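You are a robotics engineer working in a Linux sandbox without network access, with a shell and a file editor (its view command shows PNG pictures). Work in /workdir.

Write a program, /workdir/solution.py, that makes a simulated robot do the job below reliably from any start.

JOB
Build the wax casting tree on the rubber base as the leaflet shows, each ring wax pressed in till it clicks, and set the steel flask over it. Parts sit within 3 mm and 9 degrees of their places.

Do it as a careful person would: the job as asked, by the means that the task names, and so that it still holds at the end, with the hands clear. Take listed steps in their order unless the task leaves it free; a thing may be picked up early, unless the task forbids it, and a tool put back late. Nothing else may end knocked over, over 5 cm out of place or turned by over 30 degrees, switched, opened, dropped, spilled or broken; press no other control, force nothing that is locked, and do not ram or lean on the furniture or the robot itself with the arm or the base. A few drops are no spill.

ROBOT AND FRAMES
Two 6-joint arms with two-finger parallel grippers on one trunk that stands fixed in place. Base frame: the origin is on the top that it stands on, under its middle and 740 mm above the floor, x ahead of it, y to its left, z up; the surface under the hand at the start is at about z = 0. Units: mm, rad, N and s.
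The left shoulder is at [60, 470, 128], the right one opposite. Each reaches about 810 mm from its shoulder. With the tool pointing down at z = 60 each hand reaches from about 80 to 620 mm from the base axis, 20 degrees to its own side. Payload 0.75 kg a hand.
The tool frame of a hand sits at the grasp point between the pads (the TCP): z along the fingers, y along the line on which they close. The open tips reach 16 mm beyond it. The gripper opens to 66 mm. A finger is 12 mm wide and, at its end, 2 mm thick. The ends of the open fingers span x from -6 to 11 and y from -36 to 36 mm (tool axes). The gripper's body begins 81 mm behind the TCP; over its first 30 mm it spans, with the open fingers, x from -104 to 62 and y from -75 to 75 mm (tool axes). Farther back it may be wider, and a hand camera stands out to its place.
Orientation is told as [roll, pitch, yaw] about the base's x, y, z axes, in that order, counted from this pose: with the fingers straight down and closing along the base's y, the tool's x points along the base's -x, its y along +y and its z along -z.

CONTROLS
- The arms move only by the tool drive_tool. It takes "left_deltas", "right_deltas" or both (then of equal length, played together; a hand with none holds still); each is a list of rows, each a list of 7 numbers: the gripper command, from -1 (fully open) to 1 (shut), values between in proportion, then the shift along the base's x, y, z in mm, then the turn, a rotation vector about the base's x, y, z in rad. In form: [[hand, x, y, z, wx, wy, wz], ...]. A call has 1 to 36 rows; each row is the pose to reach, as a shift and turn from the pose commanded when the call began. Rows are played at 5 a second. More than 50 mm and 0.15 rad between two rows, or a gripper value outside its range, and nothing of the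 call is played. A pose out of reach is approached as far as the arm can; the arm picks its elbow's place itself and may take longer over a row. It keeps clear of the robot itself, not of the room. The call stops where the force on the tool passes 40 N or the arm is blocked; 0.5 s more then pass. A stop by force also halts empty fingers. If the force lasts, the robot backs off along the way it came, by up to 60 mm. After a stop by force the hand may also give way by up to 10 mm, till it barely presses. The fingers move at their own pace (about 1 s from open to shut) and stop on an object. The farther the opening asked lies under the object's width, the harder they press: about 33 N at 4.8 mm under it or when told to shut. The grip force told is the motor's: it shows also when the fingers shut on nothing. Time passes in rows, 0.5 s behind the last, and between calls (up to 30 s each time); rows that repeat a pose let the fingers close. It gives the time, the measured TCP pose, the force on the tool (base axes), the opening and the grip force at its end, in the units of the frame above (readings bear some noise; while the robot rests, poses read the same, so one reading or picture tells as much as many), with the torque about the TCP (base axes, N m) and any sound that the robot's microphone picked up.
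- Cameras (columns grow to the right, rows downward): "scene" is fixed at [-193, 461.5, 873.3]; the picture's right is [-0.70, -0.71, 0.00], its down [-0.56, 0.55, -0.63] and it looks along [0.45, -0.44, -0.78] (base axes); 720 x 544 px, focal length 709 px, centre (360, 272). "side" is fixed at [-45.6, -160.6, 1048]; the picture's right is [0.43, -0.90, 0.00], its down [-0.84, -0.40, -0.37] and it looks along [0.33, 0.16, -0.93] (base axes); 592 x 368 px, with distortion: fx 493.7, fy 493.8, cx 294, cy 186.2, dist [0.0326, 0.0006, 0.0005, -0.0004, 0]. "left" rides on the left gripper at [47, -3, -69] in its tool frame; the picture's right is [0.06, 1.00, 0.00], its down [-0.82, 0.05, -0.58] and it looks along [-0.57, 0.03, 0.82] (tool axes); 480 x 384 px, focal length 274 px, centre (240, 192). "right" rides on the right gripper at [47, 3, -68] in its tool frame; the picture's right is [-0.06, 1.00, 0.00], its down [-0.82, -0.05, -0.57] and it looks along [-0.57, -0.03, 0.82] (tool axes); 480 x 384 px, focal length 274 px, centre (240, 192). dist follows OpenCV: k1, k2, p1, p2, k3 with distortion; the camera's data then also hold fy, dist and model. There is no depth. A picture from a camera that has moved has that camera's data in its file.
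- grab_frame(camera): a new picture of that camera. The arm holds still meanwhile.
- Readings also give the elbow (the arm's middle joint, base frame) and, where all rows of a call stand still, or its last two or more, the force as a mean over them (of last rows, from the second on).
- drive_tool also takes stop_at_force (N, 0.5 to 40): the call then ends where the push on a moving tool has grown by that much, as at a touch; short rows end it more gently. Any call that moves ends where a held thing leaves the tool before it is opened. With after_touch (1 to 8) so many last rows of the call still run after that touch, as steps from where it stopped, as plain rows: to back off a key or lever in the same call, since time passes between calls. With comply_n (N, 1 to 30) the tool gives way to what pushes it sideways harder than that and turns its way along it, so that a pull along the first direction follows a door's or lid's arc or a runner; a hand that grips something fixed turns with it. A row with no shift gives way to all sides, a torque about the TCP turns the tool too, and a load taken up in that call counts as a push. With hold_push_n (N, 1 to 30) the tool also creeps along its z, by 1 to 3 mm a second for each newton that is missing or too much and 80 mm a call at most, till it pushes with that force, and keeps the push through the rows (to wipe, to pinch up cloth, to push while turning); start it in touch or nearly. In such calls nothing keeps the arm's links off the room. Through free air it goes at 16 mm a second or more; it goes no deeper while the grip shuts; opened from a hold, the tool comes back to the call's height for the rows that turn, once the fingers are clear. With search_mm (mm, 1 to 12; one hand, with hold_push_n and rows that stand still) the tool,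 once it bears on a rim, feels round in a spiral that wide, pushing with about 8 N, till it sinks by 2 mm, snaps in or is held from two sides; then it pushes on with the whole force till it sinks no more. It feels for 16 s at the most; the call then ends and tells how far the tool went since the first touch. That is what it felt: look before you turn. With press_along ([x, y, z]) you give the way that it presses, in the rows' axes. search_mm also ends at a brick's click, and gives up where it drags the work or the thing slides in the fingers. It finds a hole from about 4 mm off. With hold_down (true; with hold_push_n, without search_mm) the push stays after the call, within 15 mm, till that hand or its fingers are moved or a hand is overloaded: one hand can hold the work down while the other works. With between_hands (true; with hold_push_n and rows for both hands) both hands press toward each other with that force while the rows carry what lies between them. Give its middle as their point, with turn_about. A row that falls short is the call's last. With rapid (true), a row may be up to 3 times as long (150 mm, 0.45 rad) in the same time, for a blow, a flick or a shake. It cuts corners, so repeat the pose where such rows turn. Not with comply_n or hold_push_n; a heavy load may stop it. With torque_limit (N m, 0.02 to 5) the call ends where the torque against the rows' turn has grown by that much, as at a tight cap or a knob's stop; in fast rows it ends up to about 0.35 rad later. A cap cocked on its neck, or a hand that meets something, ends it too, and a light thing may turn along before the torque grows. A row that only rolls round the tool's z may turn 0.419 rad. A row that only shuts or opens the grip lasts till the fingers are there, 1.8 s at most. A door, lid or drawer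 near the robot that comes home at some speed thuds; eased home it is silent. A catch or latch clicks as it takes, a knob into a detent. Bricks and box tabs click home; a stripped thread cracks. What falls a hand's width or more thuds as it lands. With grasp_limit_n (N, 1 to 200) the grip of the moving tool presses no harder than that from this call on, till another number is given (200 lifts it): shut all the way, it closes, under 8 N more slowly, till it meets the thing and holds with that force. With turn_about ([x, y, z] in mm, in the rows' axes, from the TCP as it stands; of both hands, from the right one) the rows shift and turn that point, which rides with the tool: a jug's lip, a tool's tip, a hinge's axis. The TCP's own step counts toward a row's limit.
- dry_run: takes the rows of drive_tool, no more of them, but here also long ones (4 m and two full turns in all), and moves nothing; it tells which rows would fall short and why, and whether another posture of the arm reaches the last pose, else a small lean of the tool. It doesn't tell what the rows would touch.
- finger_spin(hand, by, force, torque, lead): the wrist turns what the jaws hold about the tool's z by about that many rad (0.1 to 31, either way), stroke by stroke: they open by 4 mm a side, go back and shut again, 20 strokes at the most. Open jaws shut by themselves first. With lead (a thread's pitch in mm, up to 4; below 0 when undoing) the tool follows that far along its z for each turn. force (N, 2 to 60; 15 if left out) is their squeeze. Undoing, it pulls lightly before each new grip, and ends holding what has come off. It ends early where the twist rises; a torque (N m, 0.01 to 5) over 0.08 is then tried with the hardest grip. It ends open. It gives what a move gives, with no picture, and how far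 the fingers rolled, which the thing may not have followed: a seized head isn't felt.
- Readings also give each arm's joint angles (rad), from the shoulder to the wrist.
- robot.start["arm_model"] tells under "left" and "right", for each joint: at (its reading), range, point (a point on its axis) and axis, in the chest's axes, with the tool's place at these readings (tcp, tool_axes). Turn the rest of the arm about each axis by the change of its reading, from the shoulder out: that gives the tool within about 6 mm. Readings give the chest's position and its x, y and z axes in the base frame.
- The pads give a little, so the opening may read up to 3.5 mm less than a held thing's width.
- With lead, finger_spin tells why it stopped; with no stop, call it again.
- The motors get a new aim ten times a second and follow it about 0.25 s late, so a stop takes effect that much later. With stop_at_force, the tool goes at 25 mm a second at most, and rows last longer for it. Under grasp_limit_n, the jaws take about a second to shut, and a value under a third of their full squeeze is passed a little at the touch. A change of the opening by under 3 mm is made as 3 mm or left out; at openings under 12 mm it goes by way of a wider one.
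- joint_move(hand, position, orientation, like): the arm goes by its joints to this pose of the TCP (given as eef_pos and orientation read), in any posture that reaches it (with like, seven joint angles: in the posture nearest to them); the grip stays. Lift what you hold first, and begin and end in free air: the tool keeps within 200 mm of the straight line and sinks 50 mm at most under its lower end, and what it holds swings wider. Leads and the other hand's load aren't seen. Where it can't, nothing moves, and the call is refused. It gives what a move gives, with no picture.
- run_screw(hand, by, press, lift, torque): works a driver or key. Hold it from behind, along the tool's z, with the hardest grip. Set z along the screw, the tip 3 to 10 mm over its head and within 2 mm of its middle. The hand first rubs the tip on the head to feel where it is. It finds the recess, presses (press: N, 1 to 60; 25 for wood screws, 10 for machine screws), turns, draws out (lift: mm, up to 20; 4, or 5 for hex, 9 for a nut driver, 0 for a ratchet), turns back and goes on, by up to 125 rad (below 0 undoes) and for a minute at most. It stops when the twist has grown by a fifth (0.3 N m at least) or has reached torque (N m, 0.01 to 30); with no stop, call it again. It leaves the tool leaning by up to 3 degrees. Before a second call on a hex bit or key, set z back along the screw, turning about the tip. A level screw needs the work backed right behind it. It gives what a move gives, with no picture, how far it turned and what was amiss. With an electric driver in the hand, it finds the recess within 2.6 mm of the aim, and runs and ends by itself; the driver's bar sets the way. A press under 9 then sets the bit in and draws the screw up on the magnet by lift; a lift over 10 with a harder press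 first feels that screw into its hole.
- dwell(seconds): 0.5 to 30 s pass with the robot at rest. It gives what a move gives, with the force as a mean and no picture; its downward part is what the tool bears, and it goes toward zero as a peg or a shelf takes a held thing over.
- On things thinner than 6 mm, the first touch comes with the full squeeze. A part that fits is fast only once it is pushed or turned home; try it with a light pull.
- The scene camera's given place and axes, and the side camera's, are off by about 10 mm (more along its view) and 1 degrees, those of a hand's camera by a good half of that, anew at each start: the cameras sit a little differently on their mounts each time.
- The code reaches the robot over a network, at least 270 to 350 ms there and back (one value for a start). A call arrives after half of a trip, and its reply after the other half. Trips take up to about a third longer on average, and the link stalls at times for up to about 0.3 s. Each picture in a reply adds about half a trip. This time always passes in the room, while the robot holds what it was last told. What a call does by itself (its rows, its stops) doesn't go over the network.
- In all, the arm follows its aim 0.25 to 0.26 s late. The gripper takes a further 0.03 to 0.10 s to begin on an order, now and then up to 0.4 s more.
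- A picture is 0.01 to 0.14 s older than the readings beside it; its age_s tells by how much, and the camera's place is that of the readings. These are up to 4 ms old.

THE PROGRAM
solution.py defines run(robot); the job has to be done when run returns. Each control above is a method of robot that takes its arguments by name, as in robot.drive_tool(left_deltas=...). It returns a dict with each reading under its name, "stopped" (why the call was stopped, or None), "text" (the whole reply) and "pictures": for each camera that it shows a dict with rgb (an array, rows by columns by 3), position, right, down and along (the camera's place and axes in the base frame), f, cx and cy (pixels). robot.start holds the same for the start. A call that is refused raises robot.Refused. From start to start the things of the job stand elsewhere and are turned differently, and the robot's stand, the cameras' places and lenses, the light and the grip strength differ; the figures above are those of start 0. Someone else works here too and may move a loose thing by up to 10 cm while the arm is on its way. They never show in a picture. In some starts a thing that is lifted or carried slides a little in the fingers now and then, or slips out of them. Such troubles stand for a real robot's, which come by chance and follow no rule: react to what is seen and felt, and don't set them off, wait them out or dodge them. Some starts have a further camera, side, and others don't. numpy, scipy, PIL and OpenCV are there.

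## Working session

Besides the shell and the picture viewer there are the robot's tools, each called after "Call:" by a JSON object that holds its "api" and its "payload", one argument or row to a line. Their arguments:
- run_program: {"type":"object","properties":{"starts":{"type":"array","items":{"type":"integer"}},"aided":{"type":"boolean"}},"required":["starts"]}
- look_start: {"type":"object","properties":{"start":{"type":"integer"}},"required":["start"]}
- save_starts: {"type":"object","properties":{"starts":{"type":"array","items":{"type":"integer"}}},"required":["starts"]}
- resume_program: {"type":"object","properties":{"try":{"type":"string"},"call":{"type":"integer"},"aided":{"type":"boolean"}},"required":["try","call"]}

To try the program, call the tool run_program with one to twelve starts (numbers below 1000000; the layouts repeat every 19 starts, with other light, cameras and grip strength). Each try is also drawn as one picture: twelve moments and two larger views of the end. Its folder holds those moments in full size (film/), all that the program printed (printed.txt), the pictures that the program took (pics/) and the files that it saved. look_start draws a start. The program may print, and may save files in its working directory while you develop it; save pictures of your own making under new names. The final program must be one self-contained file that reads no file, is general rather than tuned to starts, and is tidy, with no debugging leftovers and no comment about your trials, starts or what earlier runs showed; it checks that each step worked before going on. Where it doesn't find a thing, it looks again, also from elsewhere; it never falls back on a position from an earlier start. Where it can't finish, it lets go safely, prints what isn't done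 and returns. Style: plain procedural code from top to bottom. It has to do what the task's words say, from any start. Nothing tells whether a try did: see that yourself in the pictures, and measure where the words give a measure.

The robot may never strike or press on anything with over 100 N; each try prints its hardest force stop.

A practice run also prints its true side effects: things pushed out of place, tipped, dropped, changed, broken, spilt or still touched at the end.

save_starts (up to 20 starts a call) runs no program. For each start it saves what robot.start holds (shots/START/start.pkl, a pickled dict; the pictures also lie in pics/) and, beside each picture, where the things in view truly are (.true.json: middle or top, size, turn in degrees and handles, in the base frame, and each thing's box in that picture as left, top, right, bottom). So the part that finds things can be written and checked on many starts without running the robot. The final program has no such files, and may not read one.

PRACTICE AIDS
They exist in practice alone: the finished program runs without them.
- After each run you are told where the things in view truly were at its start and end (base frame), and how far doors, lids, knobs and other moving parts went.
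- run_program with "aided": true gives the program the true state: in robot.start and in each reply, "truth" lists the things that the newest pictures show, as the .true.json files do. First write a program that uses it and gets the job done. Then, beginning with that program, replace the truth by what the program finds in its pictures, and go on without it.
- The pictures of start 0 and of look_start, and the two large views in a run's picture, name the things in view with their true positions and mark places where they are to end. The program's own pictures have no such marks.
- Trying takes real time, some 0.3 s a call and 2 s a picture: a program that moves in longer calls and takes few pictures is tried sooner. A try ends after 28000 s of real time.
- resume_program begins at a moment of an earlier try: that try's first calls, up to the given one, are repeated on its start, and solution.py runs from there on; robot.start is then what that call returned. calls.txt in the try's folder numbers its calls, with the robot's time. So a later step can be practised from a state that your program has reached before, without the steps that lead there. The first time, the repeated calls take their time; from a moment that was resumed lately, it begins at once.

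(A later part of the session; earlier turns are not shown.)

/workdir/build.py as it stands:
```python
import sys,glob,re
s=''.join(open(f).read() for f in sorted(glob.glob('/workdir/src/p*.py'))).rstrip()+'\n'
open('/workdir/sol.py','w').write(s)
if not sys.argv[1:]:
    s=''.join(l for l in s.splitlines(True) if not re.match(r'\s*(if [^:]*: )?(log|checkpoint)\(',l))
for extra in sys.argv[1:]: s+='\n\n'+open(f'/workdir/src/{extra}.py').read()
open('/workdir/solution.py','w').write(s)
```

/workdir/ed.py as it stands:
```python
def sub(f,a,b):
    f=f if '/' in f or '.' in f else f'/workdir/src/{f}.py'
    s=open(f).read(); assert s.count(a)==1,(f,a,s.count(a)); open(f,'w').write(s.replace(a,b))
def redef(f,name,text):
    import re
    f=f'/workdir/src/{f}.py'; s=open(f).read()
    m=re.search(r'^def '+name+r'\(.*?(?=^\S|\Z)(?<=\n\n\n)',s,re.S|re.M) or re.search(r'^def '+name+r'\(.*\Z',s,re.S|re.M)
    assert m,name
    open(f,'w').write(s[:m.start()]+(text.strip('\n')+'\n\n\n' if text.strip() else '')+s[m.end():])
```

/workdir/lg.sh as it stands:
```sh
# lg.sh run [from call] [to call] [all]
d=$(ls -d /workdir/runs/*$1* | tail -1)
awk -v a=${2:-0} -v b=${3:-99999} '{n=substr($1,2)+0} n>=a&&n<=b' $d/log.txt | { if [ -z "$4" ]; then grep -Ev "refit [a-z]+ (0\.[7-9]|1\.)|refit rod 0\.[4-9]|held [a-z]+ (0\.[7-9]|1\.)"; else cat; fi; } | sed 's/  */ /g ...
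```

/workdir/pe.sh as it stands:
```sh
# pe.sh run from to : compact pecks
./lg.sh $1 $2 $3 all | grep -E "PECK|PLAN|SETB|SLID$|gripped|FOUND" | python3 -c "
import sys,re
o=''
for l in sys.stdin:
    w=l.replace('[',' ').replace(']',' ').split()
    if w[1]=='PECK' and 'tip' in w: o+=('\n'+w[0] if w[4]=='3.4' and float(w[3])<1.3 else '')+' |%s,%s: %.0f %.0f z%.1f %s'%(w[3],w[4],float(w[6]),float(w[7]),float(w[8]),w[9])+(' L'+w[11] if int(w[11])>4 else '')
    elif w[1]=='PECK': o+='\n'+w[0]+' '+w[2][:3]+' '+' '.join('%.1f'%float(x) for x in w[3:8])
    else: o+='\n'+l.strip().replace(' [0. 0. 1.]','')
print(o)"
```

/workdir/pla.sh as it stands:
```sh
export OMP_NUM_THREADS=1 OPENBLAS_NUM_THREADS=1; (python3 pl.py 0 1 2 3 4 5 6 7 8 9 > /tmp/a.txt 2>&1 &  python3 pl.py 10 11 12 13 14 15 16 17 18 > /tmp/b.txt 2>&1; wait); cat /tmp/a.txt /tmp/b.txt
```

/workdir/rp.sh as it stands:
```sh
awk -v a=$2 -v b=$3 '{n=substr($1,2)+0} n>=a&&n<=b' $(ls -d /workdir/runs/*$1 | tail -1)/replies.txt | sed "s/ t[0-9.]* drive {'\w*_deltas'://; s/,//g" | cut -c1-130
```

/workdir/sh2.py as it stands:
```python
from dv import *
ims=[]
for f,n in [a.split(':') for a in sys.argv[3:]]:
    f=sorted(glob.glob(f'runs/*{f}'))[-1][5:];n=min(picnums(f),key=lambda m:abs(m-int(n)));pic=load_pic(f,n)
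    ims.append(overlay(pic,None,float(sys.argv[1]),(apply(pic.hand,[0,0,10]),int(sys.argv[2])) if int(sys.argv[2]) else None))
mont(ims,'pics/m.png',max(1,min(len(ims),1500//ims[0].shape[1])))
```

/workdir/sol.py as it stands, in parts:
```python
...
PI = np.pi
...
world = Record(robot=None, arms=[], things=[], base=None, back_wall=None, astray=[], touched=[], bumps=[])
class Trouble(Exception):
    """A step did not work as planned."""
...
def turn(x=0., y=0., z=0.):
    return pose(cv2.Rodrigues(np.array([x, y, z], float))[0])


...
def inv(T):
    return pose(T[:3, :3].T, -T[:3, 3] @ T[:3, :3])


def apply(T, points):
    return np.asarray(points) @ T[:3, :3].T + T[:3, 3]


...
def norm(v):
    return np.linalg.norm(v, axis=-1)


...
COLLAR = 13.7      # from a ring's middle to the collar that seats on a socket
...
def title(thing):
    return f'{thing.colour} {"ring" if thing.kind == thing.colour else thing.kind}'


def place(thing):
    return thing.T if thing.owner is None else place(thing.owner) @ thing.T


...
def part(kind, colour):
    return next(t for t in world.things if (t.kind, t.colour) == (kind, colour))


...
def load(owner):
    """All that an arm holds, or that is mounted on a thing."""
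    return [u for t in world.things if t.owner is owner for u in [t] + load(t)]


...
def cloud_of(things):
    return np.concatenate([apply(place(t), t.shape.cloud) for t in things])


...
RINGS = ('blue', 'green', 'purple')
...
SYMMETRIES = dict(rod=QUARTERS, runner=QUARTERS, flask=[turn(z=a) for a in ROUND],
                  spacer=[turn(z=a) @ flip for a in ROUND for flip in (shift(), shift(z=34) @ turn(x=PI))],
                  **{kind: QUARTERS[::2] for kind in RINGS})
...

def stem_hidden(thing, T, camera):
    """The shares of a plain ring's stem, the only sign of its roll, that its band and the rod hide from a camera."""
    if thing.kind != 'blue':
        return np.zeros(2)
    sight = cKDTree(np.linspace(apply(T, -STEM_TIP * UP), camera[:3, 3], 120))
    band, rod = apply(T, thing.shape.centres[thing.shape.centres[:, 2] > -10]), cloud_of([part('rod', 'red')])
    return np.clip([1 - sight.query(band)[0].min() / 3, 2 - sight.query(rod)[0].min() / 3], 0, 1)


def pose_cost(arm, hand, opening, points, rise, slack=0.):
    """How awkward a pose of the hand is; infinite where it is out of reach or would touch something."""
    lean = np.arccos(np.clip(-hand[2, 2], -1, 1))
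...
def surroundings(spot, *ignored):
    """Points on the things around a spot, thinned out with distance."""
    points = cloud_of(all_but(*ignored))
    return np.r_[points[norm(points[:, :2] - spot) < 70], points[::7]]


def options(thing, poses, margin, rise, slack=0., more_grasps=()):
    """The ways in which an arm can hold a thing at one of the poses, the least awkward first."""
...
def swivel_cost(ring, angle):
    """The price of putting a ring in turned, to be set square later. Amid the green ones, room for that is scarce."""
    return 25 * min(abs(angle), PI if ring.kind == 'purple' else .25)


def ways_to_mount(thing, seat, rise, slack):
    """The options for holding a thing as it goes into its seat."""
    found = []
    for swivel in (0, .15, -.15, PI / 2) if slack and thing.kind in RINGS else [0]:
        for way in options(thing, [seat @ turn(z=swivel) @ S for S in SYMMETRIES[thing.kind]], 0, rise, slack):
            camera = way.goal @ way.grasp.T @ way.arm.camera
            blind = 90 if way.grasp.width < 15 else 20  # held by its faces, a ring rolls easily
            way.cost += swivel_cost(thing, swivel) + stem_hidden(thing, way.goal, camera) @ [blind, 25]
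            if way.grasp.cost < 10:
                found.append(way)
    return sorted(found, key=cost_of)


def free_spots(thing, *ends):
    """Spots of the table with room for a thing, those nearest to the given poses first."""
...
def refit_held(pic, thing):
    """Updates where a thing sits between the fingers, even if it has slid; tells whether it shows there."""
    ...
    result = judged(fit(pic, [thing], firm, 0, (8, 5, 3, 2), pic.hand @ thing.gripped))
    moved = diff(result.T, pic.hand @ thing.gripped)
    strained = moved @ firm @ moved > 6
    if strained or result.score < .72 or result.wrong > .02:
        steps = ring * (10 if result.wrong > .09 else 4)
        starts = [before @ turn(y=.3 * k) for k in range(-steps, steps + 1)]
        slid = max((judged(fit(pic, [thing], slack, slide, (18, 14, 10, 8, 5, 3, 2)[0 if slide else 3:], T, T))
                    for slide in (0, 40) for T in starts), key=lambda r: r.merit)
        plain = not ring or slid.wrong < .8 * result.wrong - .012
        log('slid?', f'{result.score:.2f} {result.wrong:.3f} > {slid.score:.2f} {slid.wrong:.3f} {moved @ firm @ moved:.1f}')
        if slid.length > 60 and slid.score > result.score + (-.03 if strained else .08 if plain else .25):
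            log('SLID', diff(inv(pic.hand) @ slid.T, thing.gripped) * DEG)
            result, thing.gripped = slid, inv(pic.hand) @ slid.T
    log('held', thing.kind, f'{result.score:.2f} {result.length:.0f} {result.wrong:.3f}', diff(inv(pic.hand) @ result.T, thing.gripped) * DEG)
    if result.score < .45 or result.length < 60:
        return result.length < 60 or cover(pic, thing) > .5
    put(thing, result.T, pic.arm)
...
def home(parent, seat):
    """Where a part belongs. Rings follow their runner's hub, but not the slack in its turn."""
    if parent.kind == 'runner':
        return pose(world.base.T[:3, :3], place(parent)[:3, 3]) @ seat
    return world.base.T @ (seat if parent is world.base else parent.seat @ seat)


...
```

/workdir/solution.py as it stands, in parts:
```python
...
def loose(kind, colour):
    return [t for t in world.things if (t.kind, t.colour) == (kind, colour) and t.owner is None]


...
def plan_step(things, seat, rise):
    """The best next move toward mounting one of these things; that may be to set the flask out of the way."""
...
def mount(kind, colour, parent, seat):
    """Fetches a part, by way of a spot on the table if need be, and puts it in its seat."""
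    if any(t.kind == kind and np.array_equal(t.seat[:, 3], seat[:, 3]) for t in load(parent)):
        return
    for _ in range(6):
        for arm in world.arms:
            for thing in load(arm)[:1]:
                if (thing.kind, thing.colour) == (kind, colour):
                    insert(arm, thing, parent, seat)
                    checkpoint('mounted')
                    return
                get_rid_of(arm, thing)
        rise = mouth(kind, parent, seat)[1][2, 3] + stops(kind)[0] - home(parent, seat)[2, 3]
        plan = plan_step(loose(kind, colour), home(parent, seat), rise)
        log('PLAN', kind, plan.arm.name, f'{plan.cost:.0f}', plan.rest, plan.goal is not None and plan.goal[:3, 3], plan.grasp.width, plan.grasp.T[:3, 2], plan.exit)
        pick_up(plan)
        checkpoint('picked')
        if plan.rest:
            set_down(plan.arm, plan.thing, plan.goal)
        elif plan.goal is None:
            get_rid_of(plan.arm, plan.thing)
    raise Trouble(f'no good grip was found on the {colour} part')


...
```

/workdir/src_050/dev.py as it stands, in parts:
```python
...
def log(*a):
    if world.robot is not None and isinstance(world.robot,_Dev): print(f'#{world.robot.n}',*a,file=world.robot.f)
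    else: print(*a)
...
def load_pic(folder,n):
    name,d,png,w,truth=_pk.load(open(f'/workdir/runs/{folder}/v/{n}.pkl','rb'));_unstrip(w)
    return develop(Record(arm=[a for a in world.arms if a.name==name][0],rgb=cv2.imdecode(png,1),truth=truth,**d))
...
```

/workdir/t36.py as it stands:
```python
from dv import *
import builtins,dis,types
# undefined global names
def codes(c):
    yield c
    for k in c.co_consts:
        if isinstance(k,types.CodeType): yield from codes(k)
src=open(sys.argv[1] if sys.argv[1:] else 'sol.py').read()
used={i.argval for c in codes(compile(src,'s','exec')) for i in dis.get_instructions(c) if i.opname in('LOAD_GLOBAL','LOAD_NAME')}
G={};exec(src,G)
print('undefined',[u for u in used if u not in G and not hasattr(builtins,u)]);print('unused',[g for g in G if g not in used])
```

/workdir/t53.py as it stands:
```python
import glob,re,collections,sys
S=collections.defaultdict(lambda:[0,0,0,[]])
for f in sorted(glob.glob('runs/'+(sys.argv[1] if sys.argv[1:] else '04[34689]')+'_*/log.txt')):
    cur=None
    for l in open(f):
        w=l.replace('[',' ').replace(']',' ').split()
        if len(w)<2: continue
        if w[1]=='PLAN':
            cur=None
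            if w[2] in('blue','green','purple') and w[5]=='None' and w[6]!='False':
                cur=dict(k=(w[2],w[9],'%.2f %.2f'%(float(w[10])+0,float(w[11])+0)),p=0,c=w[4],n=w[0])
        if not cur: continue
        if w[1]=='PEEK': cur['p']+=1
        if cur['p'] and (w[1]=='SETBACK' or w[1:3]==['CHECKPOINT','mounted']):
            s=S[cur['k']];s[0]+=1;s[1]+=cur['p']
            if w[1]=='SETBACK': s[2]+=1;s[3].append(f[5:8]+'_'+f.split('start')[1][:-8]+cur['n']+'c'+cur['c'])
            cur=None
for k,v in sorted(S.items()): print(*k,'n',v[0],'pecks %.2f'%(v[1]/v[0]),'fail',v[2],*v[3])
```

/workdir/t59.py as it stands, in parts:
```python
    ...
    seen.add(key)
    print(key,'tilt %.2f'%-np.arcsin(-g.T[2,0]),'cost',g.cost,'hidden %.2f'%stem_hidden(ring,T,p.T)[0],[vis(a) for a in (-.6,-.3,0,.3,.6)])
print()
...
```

```bash
cd /workdir && cat > e58.py <<'EOF'
from ed import *
redef('p6','stem_hidden','''
def stem_hidden(thing, T, camera):
    """How far its band, and the rod, hide a plain ring's stem from a camera. The stem is the only sign of its roll."""
    if thing.kind != 'blue':
        return np.zeros(2)
    stem = thing.shape.centres[thing.shape.centres[:, 2] < -COLLAR - 1]
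    sights = np.linspace(stem, apply(inv(T), camera[:3, 3]), 120)
    by_band = ((abs(sights[..., 1]) < 3.6) & (norm(sights[..., ::2]) < 10.6)).any(0).mean()
    past_rod = cKDTree(apply(T, sights.mean(1))).query(cloud_of([part('rod', 'red')]))[0].min()
    return np.clip([by_band ** 2, 2 - past_rod / 3], 0, 1)
''')
sub('p6','''            blind = 90 if way.grasp.width < 15 else 20  # held by its faces, a ring rolls easily
''','''            blind = 200 if way.grasp.width < 15 else 60  # held by its faces, a ring rolls easily
''')
EOF
python3 e58.py; python3 build.py dev full; N=6 sh pla.sh | cut -c1-200
```

```text
0 4s RO:l5 RU:l8 BL:[7 -0.50]l13/.5 BL:[7 -0.50]l12/.5 BL:[7 -0.50]l13/.5 BL:[21 -0.25]l10/.3
1 14s RO:l5 RU:l9 BL:[21 -0.25]l10/.3 BL:[7 -0.50]l40/.5 BL:[7 -0.50]l12/.5 BL:[21 -0.25]l10/.3
2 8s RO:l5 RU:l8 BL:[7 -0.50]l24/.5 BL:l40>[21 0.95]l24/.9 BL:[7 -0.50]l19/.5 BL:[21 -0.25]l11/.3
3 8s RO:l5 RU:l11/.3 BL:[7 -0.50]l13/.5 BL:[7 -0.50]l39/.5 BL:[7 -0.50]l12/.5 BL:[7 -0.50]l14/.5
4 17s RO:l5 RU:l8 BL:[21 -0.25]l10/.3 BL:[7 -0.50]l40/.5 BL:[7 -0.50]l12/.5 BL:[21 -0.25]l10/.3
5 8s RO:l5 RU:l8 BL:[21 -0.25]l10/.3 BL:[7 -0.50]l11/.5 BL:[7 -0.50]l40/.5 BL:[7 -0.50]l13/.5
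6 17s RO:l5 RU:l8 BL:[21 -0.00]l13 BL:[7 -0.50]l40/.5 BL:[7 -0.50]l12/.5 BL:[21 -0.25]l10/.3
7 14s RO:l5 RU:l8 BL:[21 -0.25]l10/.3 BL:[7 -0.50]l40/.5 BL:[7 -0.50]l11/.5 BL:[21 -0.25]l10/.3
8 5s RO:l5 RU:l9 BL:[7 -0.50]l15/.5 BL:[7 -0.50]l40/.5 BL:[7 -0.50]l40/.5 BL:[21 -0.25]l11/.3
9 10s RO:l5 RU:l8 BL:[21 -0.25]l10/.3 BL:[7 -0.50]l11/.5 BL:[7 -0.50]l40/.5 BL:[21 -0.25]l10/.3
10 5s RO:l5 RU:l8 BL:[21 -0.25]l10/.3 BL:[7 -0.50]l12/.5 BL:[7 -0.50]l11/.5 BL:[21 -0.25]l10/.3
11 10s RO:l5 RU:l8 BL:[7 -0.50]l15/.5 BL:l40>[21 0.95]l25/.9 BL:[7 -0.50]l13/.5 BL:[21 -0.25]l11/.3
12 18s RO:l6 RU:l10/.3 BL:[7 -0.50]l20/.5 BL:l38>[21 0.95]l23/1.0 BL:[7 -0.50]l18/.5 BL:[21 -0.25]l11/.3
13 5s RO:l5 RU:r8 BL:[21 -0.25]l10/.3 BL:[7 -0.50]l13/.5 BL:[7 -0.50]l13/.5 BL:[7 -0.50]l15/.5
14 86s RO:r12/.5 RU:l11>r8 BL:l39>[21 0.95]r23/.9 BL:[21 0.78]r49/.8 BL:l57>[21 0.78]r50/.8 BL:l63>[21 0.78]r48/.8
15 15s RO:l8/.3 RU:l10/.3 BL:[7 -0.50]l13/.5 BL:l38>[21 0.95]r22/.9 BL:[7 -0.50]l12/.5 BL:[7 -0.50]l14/.5
16 101s RO:r13/.8 RU:l14>r8 BL:[21 0.78]r59/.8 BL:l42>[21 0.95]r27/.9 BL:l43>[21 0.95]r27/.9 BL:l43>[21 0.95]r26/.9
17 21s RO:r10/.5 RU:l13/.3 BL:[21 -0.50]l14/.5 BL:[7 -0.50]l42/.5 BL:l42>[21 0.95]r27/.9 BL:l42>[21 0.95]r26/.9
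18 14s RO:l10/.3 RU:r8 BL:[21 -0.50]r45/.5 BL:[7 -0.25]l28/.3 BL:[7 -0.50]l41/.5 BL:[7 -0.50]l14/.5
```

```bash
cd /workdir && sed "s/cur=dict(k=(w\[2\],w\[9\],'%.2f %.2f'%(float(w\[10\])+0,float(w\[11\])+0))/cur=dict(k=(w[2],w[9],'%.2f'%(abs(float(w[10]))+abs(float(w[11]))),'hi' if int(w[4])>30 else 'lo')/" t53.py > t62.py; ./py t62.py '0[45][04689]' | grep blue | sed 's/040_[0-9#c]* *//g'; ./lg.sh 050_start150 207 221 all; ./rp.sh 050_start150 207 221;  ./py sh2.py 2 90 050_start150:210 050_start150:212 050_start150:215 050_start150:220
```

```text
blue 21.3 0.00 lo n 13 pecks 1.23 fail 0
blue 21.3 0.25 lo n 42 pecks 1.02 fail 0
blue 21.3 0.48 hi n 5 pecks 2.80 fail 1 050_158#126c31
blue 21.3 0.48 lo n 8 pecks 1.62 fail 1 
blue 21.3 0.61 hi n 11 pecks 1.27 fail 1 050_150#148c36
blue 21.3 0.61 lo n 2 pecks 1.00 fail 1 
blue 21.3 0.71 hi n 22 pecks 1.36 fail 1 050_151#174c34
blue 21.3 0.71 lo n 4 pecks 1.50 fail 0
blue 21.3 0.81 hi n 5 pecks 1.00 fail 0
blue 21.3 0.81 lo n 18 pecks 1.22 fail 1 049_140#280c27
blue 7.2 0.00 lo n 3 pecks 1.33 fail 0
blue 7.2 0.25 hi n 1 pecks 2.00 fail 0
blue 7.2 0.25 lo n 25 pecks 1.12 fail 7 044_62#172c24 044_64#127c27 049_144#128c26 049_144#172c28 049_145#141c23 049_145#188c24 049_145#247c24
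blue 7.2 0.48 hi n 6 pecks 1.50 fail 2 049_144#310c129 050_150#195c42
blue 7.2 0.48 lo n 71 pecks 1.06 fail 0
blue 7.4 0.00 lo n 15 pecks 1.47 fail 4 
blue 7.4 0.25 lo n 3 pecks 2.33 fail 1 
blue 7.4 0.48 lo n 4 pecks 1.00 fail 0
#207 gripped blue 6.5 22.1 [1.15 0.41 1.44 -0.22 0.09 0.09]
#210 held blue 0.94 164 0.000 [-1.04 0.04 -0.06 -1. -3.53 -1.17]
#210 CHECKPOINT picked real 562s sim 435s
#212 refit rod 0.69 [-3.25 4.38]
#212 held blue 0.94 164 0.000 [-0.98 0.04 -0.15 -1.07 -0.25 -1.31]
#212 refit base 0.92 203 [0.73 2.13 1.82 0. 0.05 0. ] [0.72 0.05 0.02 -0. ]
#212 refit runner 0.94 83 [-1.3 0.32 0.01 0.31 -0.51 0.96] [-0.05 0.01 -0.55 0.96]
#212 SEAT 11 -0.08
#214 refit rod 0.33 [-1.32 4.02]
#214 slid? 0.68 0.011 > 0.78 0.010 0.8
#214 held blue 0.68 133 0.011 [-0.92 0.04 -0.21 -1.1 -0.22 -0.93]
#214 refit base 0.99 266 [-0.76 0.26 0.37 -0.05 0.07 0. ] [1.09 -0. 0.09 -0. ]
#214 refit runner 0.87 325 [-1.18 1.16 0.91 0.48 0.91 0.09] [0.84 0.18 0.88 0.09]
#214 PEEK [0. 0. 0.]
#220 refit rod 0.21 [1.37 1.11]
#220 slid? 0.00 0.048 > 0.09 0.013 0.0
#220 SLID [-0.77 0.21 -0.69 -1.05 -0.26 -2.62]
#220 held blue 0.09 76 0.013 [0. 0. 0. 0. 0. 0.]
#220 SETBACK the blue ring does not show in the fingers 
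#220 CHECKPOINT setback real 589s sim 454s
#207 2 'grasp_limit_n': 7} [258.1 230.5 48.8] F[1.5 -2.4 0.5] o6.5 g22.1 
#208 2 'grasp_limit_n': 12} [258.1 230.5 48.9] F[1.7 -3.6 -0.4] o6.5 g21.9 
#209 8} [257.0 230.9 80.2] F[-0.8 -0.3 -7.5] o6.5 g22.2 
#211 23} [72.9 -169.0 121.5] F[0.0 -4.3 5.3] o6.5 g21.9 
#213 7} [74.0 -167.1 94.3] F[0.0 -23.2 -0.1] o6.5 g21.5 
#215 4} [74.9 -167.6 92.4] F[0.4 -5.9 0.9] o6.5 g22.3 
#216 3} [74.4 -164.9 85.0] F[0.6 4.7 1.4] o6.5 g21.7 
#217 3} [74.3 -165.0 85.3] F[1.0 -3.2 0.0] o6.5 g21.9 
#218 3} [74.3 -165.5 88.8] F[0.4 13.1 -3.0] o6.5 g22.0 
#219 6} [74.3 -166.2 79.1] F[-0.2 -3.2 4.3] o6.5 g22.0 
#221 7} [75.1 -167.2 111.7] F[0.3 -3.5 -5.9] o6.5 g21.8 
```

View /workdir/pics/m.png

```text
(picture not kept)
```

```bash
cd /workdir && python3 -c "
from ed import *
sub('p6','@ [blind, 25]','@ [blind, 70]')" ; grep -n "blind" src/p6.py; python3 build.py dev full; N=6 sh pla.sh | cut -c1-200
```

```text
159:            blind = 200 if way.grasp.width < 15 else 60  # held by its faces, a ring rolls easily
160:            way.cost += swivel_cost(thing, swivel) + stem_hidden(thing, way.goal, camera) @ [blind, 70]
0 6s RO:l5 RU:l8 BL:[7 -0.50]l13/.5 BL:[7 -0.50]l12/.5 BL:[7 -0.50]l13/.5 BL:[21 -0.25]l10/.3
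1 31s RO:l5 RU:l9 BL:[21 -0.25]l10/.3 BL:l44>[21 0.95]r28/.9 BL:[7 -0.50]l12/.5 BL:[21 -0.25]l10/.3
2 9s RO:l5 RU:l8 BL:[7 -0.50]l24/.5 BL:l40>[21 0.95]l24/.9 BL:[7 -0.50]l19/.5 BL:[21 -0.25]l11/.3
3 16s RO:l5 RU:l11/.3 BL:[7 -0.50]l13/.5 BL:r43>[21 0.95]r26/.9 BL:[7 -0.50]l12/.5 BL:[7 -0.50]l14/.5
4 35s RO:l5 RU:l8 BL:[21 -0.25]l10/.3 BL:l48>[21 0.95]l32/.9 BL:[7 -0.50]l12/.5 BL:[21 -0.25]l10/.3
5 10s RO:l5 RU:l8 BL:[21 -0.25]l10/.3 BL:[7 -0.50]l11/.5 BL:[7 -0.50]l33/.5 BL:[7 -0.50]l13/.5
6 33s RO:l5 RU:l8 BL:[21 -0.00]l13 BL:l42>[21 0.95]l27/.9 BL:[7 -0.50]l12/.5 BL:[21 -0.25]l10/.3
7 22s RO:l5 RU:l8 BL:[21 -0.25]l10/.3 BL:l43>[21 0.95]r27/.9 BL:[7 -0.50]l11/.5 BL:[21 -0.25]l10/.3
8 9s RO:l5 RU:l9 BL:[7 -0.50]l15/.5 BL:[7 -0.50]l34/.5 BL:[7 -0.50]l34/.5 BL:[21 -0.25]l11/.3
9 12s RO:l5 RU:l8 BL:[21 -0.25]l10/.3 BL:[7 -0.50]l11/.5 BL:[7 -0.50]l33/.5 BL:[21 -0.25]l10/.3
10 6s RO:l5 RU:l8 BL:[21 -0.25]l10/.3 BL:[7 -0.50]l12/.5 BL:[7 -0.50]l11/.5 BL:[21 -0.25]l10/.3
11 13s RO:l5 RU:l8 BL:[7 -0.50]l15/.5 BL:l40>[21 0.95]l25/.9 BL:[7 -0.50]l13/.5 BL:[21 -0.25]l11/.3
12 21s RO:l6 RU:l10/.3 BL:[7 -0.50]l20/.5 BL:l38>[21 0.95]l23/1.0 BL:[7 -0.50]l18/.5 BL:[21 -0.25]l11/.3
13 6s RO:l5 RU:r8 BL:[21 -0.25]l10/.3 BL:[7 -0.50]l13/.5 BL:[7 -0.50]l13/.5 BL:[7 -0.50]l15/.5
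14 94s RO:r12/.5 RU:l11>r8 BL:l39>[21 0.95]r23/.9 BL:[21 0.78]r49/.8 BL:l57>[21 0.78]r50/.8 BL:l63>[21 0.78]r48/.8
15 14s RO:l8/.3 RU:l10/.3 BL:[7 -0.50]l13/.5 BL:l38>[21 0.95]r22/.9 BL:[7 -0.50]l12/.5 BL:[7 -0.50]l14/.5
16 115s RO:r13/.8 RU:l14>r8 BL:[21 0.78]r59/.8 BL:l42>[21 0.95]r27/.9 BL:l43>[21 0.95]r27/.9 BL:l43>[21 0.95]r26/.9
17 25s RO:r10/.5 RU:l13/.3 BL:[21 -0.50]l14/.5 BL:l42>[21 0.95]r27/.9 BL:l42>[21 0.95]r27/.9 BL:l42>[21 0.95]r26/.9
18 122s RO:l10/.3 RU:r8 BL:l63>[21 0.95]r47/.9 BL:[7 -0.25]l28/.3 BL:l43>[21 0.95]r27/.9 BL:[7 -0.50]l13/.5
```

```bash
cd /workdir && python3 - <<'EOF'
import glob
for f in sorted(glob.glob('runs/0[45][04689]_*/log.txt')):
    if '/040' in f: continue
    L=open(f).read().split('\n')
    for i,l in enumerate(L):
        w=l.split()
        if len(w)>6 and w[1]=='slid?' and 'SLID' not in L[i+1]:
            a,b,c,d=map(float,(w[2],w[3],w[5],w[6]))
            if c>a+.115 and d<b: print(f[5:-8],l,L[i+1].split()[2])
EOF
```

```text
046_start109 #269 slid? 0.82 0.035 > 0.98 0.032 0.1 blue
048_start130 #663 slid? 0.69 0.060 > 0.82 0.048 0.1 green
048_start130 #675 slid? 0.66 0.002 > 0.81 0.001 0.4 green
048_start132 #183 slid? 0.71 0.155 > 0.87 0.148 0.5 blue
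048_start132 #185 slid? 0.74 0.129 > 0.91 0.126 0.4 blue
049_start140 #652 slid? 0.71 0.001 > 0.90 0.000 0.2 green
049_start144 #348 slid? 0.79 0.108 > 0.95 0.092 0.5 blue
049_start144 #550 slid? 0.71 0.054 > 0.83 0.052 0.5 green
049_start144 #553 slid? 0.69 0.077 > 0.81 0.074 0.7 green
049_start149 #902 slid? 0.69 0.004 > 0.93 0.001 0.6 purple
050_start151 #192 slid? 0.79 0.034 > 0.92 0.023 0.9 blue
050_start151 #195 slid? 0.79 0.023 > 0.93 0.010 0.8 blue
```

```bash
cd /workdir && python3 - <<'EOF'
import glob
from ed import *
for f in sorted(glob.glob('runs/0[45][04689]_*/log.txt')):
    if '/040' in f: continue
    L=open(f).read().split('\n')
    for i,l in enumerate(L):
        w=l.split()
        if len(w)>6 and w[1]=='slid?' and 'SLID' not in L[i+1]:
            a,b,c,d=map(float,(w[2],w[3],w[5],w[6]))
            if c>a+.075 and d<.8*b-.003: print(f[5:-8],l,L[i+1].split()[2])
sub('p7','.8 * result.wrong - .012','.8 * result.wrong - .003')
redef('p6','ways_to_mount','''
def ways_to_mount(thing, seat, rise, slack):
    """The options for holding a thing as it goes into its seat."""
    found = []
    for swivel in (0, .15, -.15, PI / 2) if slack and thing.kind in RINGS else [0]:
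        for way in options(thing, [seat @ turn(z=swivel) @ S for S in SYMMETRIES[thing.kind]], 0, rise, slack):
            square = way.goal @ turn(z=-swivel if swivel < 1 else 0)
            hidden = stem_hidden(thing, square, square @ way.grasp.T @ way.arm.camera)
            blind = 200 if way.grasp.width < 15 else 60  # held by its faces, a ring rolls easily
            way.cost += swivel_cost(thing, swivel) + hidden @ [blind, 70]
            if way.grasp.cost < 10:
                found.append(way)
    return sorted(found, key=cost_of)
''')
EOF
python3 build.py dev full; cat > t63.py <<'EOF'
from dv import *
for s in sys.argv[1:]:
    run,ns=s.split(':')
    for n in ns.split(','):
        pic=load_pic(run,int(n));ring=load(pic.arm)[0];print(run,n,stem_hidden(ring,place(ring),pic.T));refit_held(pic,ring)
EOF
./py t63.py 050_start151:190,192,195 050_start150:170; N=6 sh pla.sh | cut -c1-200
```

```text
046_start114 #148 slid? 0.89 0.044 > 0.97 0.032 1.4 blue
049_start143 #230 slid? 0.66 0.028 > 0.74 0.005 2.1 blue
050_start151 #192 slid? 0.79 0.034 > 0.92 0.023 0.9 blue
050_start151 #195 slid? 0.79 0.023 > 0.93 0.010 0.8 blue
050_start151 190 [0.92 0.  ]
slid? 0.80 0.037 > 0.92 0.043 1.4
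held blue 0.80 200 0.037 [-1.23  0.29  0.02 -0.2  -1.4  -0.05]
050_start151 192 [0.96 0.  ]
slid? 0.79 0.034 > 0.94 0.022 0.9
SLID [ -0.24   0.53  -1.83 -16.79  -0.85 -15.54]
held blue 0.94 199 0.022 [0. 0. 0. 0. 0. 0.]
050_start151 195 [0.96 0.  ]
slid? 0.81 0.022 > 0.94 0.010 0.8
SLID [ -0.4    0.46  -1.47 -16.27  -0.75 -15.42]
held blue 0.94 196 0.010 [0. 0. 0. 0. 0. 0.]
050_start150 170 [1. 0.]
held blue 0.89 187 0.002 [ 0.01  0.05  0.62 -0.33 -0.42  0.13]
0 6s RO:l5 RU:l8 BL:[7 -0.50]l13/.5 BL:[7 -0.50]l12/.5 BL:[7 -0.50]l13/.5 BL:[21 -0.25]l10/.3
1 32s RO:l5 RU:l9 BL:[21 -0.25]l10/.3 BL:l44>[21 0.95]r28/.9 BL:[7 -0.50]l12/.5 BL:[21 -0.25]l10/.3
2 9s RO:l5 RU:l8 BL:[7 -0.50]l24/.5 BL:l40>[21 0.95]l24/.9 BL:[7 -0.50]l19/.5 BL:[21 -0.25]l11/.3
3 17s RO:l5 RU:l11/.3 BL:[7 -0.50]l13/.5 BL:r43>[21 0.95]r26/.9 BL:[7 -0.50]l12/.5 BL:[7 -0.50]l14/.5
4 38s RO:l5 RU:l8 BL:[21 -0.25]l10/.3 BL:l48>[21 0.95]l32/.9 BL:[7 -0.50]l12/.5 BL:[21 -0.25]l10/.3
5 11s RO:l5 RU:l8 BL:[21 -0.25]l10/.3 BL:[7 -0.50]l11/.5 BL:[7 -0.50]l33/.5 BL:[7 -0.50]l13/.5
6 37s RO:l5 RU:l8 BL:[21 -0.00]l13 BL:l42>[21 0.95]l27/.9 BL:[7 -0.50]l12/.5 BL:[21 -0.25]l10/.3
7 26s RO:l5 RU:l8 BL:[21 -0.25]l10/.3 BL:l43>[21 0.95]r27/.9 BL:[7 -0.50]l11/.5 BL:[21 -0.25]l10/.3
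8 10s RO:l5 RU:l9 BL:[7 -0.50]l15/.5 BL:[7 -0.50]l34/.5 BL:[7 -0.50]l34/.5 BL:[21 -0.25]l11/.3
9 13s RO:l5 RU:l8 BL:[21 -0.25]l10/.3 BL:[7 -0.50]l11/.5 BL:[7 -0.50]l33/.5 BL:[21 -0.25]l10/.3
10 6s RO:l5 RU:l8 BL:[21 -0.25]l10/.3 BL:[7 -0.50]l12/.5 BL:[7 -0.50]l11/.5 BL:[21 -0.25]l10/.3
11 13s RO:l5 RU:l8 BL:[7 -0.50]l15/.5 BL:l40>[21 0.95]l25/.9 BL:[7 -0.50]l13/.5 BL:[21 -0.25]l11/.3
12 21s RO:l6 RU:l10/.3 BL:[7 -0.50]l20/.5 BL:l38>[21 0.95]l23/1.0 BL:[7 -0.50]l18/.5 BL:[21 -0.25]l11/.3
13 6s RO:l5 RU:r8 BL:[21 -0.25]l10/.3 BL:[7 -0.50]l13/.5 BL:[7 -0.50]l13/.5 BL:[7 -0.50]l15/.5
14 100s RO:r12/.5 RU:l11>r8 BL:l39>[21 0.95]r23/.9 BL:[21 0.78]r49/.8 BL:l57>[21 0.78]r50/.8 BL:l63>[21 0.78]r48/.8
15 17s RO:l8/.3 RU:l10/.3 BL:[7 -0.50]l13/.5 BL:l38>[21 0.95]r22/.9 BL:[7 -0.50]l12/.5 BL:[7 -0.50]l14/.5
16 119s RO:r13/.8 RU:l14>r8 BL:[21 0.78]r59/.8 BL:l42>[21 0.95]r27/.9 BL:l43>[21 0.95]r27/.9 BL:l43>[21 0.95]r26/.9
17 26s RO:r10/.5 RU:l13/.3 BL:[21 -0.50]l14/.5 BL:l42>[21 0.95]r27/.9 BL:l42>[21 0.95]r27/.9 BL:l42>[21 0.95]r26/.9
18 127s RO:l10/.3 RU:r8 BL:l63>[21 0.95]r47/.9 BL:[7 -0.25]l28/.3 BL:l43>[21 0.95]r27/.9 BL:[7 -0.50]l13/.5
```

```bash
cd /workdir && python3 - <<'EOF'
from ed import *
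redef('p8','fit_seat','''
def fit_seat(arm, thing, parent, seat, rise=0.):
    """The seat for a held part; for a ring, turned as far as the hand needs room.

    Before the approach, which begins higher by rise, the part's pose comes to count from its like side that suits best.
    """
    points, goal, found = surroundings(world.base.T[:2, 3], thing), home(parent, seat), []
    limit = (PI / 2 if rise else .2) * (thing.kind in RINGS)
    for S in SYMMETRIES[thing.kind][:None if rise else 1]:
        grip = inv(thing.T @ S)
        behind_rod = stem_hidden(thing, goal, goal @ grip @ arm.camera)[1]
        for swivel in np.linspace(-limit, limit, 2 * round(25 * limit) + 1):
            hand = goal @ turn(z=swivel) @ grip
            cost = min(30 * slack + pose_cost(arm, hand, arm.opening, points, rise, slack) for slack in (0, .5, 1))
            found.append((cost + swivel_cost(thing, swivel) + 70 * behind_rod, S, swivel))
    cost, S, swivel = min(found, key=first)
    if cost == np.inf:
        raise Trouble(f'the {title(thing)} cannot be mounted the way that it is held')
    thing.T, thing.gripped = thing.T @ S, thing.gripped @ S
    if cost > 30 or swivel: log('SEAT', f'{cost:.0f} {swivel:.2f}')
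    return seat @ turn(z=swivel)
''')
EOF
python3 build.py dev full; grep -h "SEAT" runs/04[89]_*/log.txt runs/050_*/log.txt | awk '{print $3"/"$4}' | sort | uniq -c | sort -rn | awk '{printf "%s×%s ",$2,$1}'; echo; ./pe.sh 050_start158 236 420 | cut -c1-150
```

```text
8/-0.04×8 9/0.04×4 41/0.00×4 9/-0.04×3 10/0.04×3 9/0.08×2 8/0.04×2 38/0.00×2 13/0.04×2 12/-0.04×2 11/0.08×2 11/0.04×2 48/0.12×1 43/0.00×1 40/0.00×1 37/0.00×1 18/0.12×1 14/0.08×1 13/0.16×1 13/0.12×1 13/-0.08×1 12/0.08×1 12/0.04×1 12/-1.53×1 12/-0.08×1 11/-0.12×1 11/-0.08×1 10/0.08×1 10/-0.08×1 10/-0.04×1 

#236 FOUND blue None False [271.17 -30.26 8.33] [0. -1. -0.02]
#236 PLAN blue left 36 None [295.9 -31.01 47.56] 21.3 [0. 0.71 -0.71]
#248 gripped blue 21.1 5.5 [0.96 -0.82 -0.68 0.02 0.14 0.04]
#261 |0.3,3.4: 1 -0 z-2.7 t0 |0.3,5.4: 1 -1 z-4.8 t0
#266 PLAN blue left 13 None [290. 23.62 46.67] 7.2 [0.48 0. -0.88]
#278 gripped blue 6.7 11.2 [-0.46 -0.08 0.24 0.08 -0.06 0.29]
#288 |0.3,3.4: 0 0 z-3.6 t0 |0.3,5.1: -1 -0 z-5.3 t0
#293 PLAN blue right 152 lying [160. 60. 4.] 4.8 [-0.22 0.97 0.13]
#303 SETBACK the fingers have no room around the blue ring
#308 PLAN blue right 167 lying [180. 0. 4.] 4.8 [-0.22 0.97 0.13]
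#317 SETBACK the fingers did not get around the blue ring
#325 PLAN blue right 145 lying [180. 0. 4.] 4.8 [0. 1. -0.]
#329 SETBACK the fingers have no room around the blue ring
#337 PLAN blue right 177 lying [140. 100. 4.] 4.8 [-0.22 0.97 0.13]
#341 SETBACK the fingers have no room around the blue ring
#349 PLAN blue right 196 lying [120. -40. 4.] 4.8 [-0.25 0.97 0.07]
#353 SETBACK the fingers have no room around the blue ring
#357 PLAN blue right 174 lying [120. 120. 4.] 4.8 [-0.24 0.97 0.06]
#376 gripped blue 7.6 8.8 [0. -4.24 7.53 0.55 -0.41 -0.15]
#376 SETBACK the fingers did not close on the blue ring
#381 PLAN blue right 153 lying [180. -80. 4.] 21.3 [-0.28 0.71 0.65] [-0.52 -0.3 0.8 ]
#385 SETBACK the fingers have no room around the blue ring
#393 PLAN blue right 191 lying [200. -80. 4.] 4.8 [0. 1. 0.]
#406 gripped blue 4.3 7.8 [0.63 -1.83 -1.05 0.1 0.55 -0.17]
#416 PLAN blue left 30 None [268.16 4.33 47.87] 21.3 [-0. -0.81 -0.58]
```

```bash
cd /workdir && python3 - <<'EOF'
from ed import *
sub('p8','''        plan = plan_step(loose(kind, colour), home(parent, seat), rise)
''','''        fallen = [t for t in loose(kind, colour) if not t.rest]  # best fetched before the tree grows over them
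        plan = plan_step(fallen or loose(kind, colour), home(parent, seat), rise)
''')
EOF
python3 build.py && ./py t36.py solution.py && awk 'length>120{print FNR": "length}' solution.py; python3 build.py dev full; cp -r src src_051
```

```text
undefined []
unused ['__builtins__', '__doc__', 'run']
```

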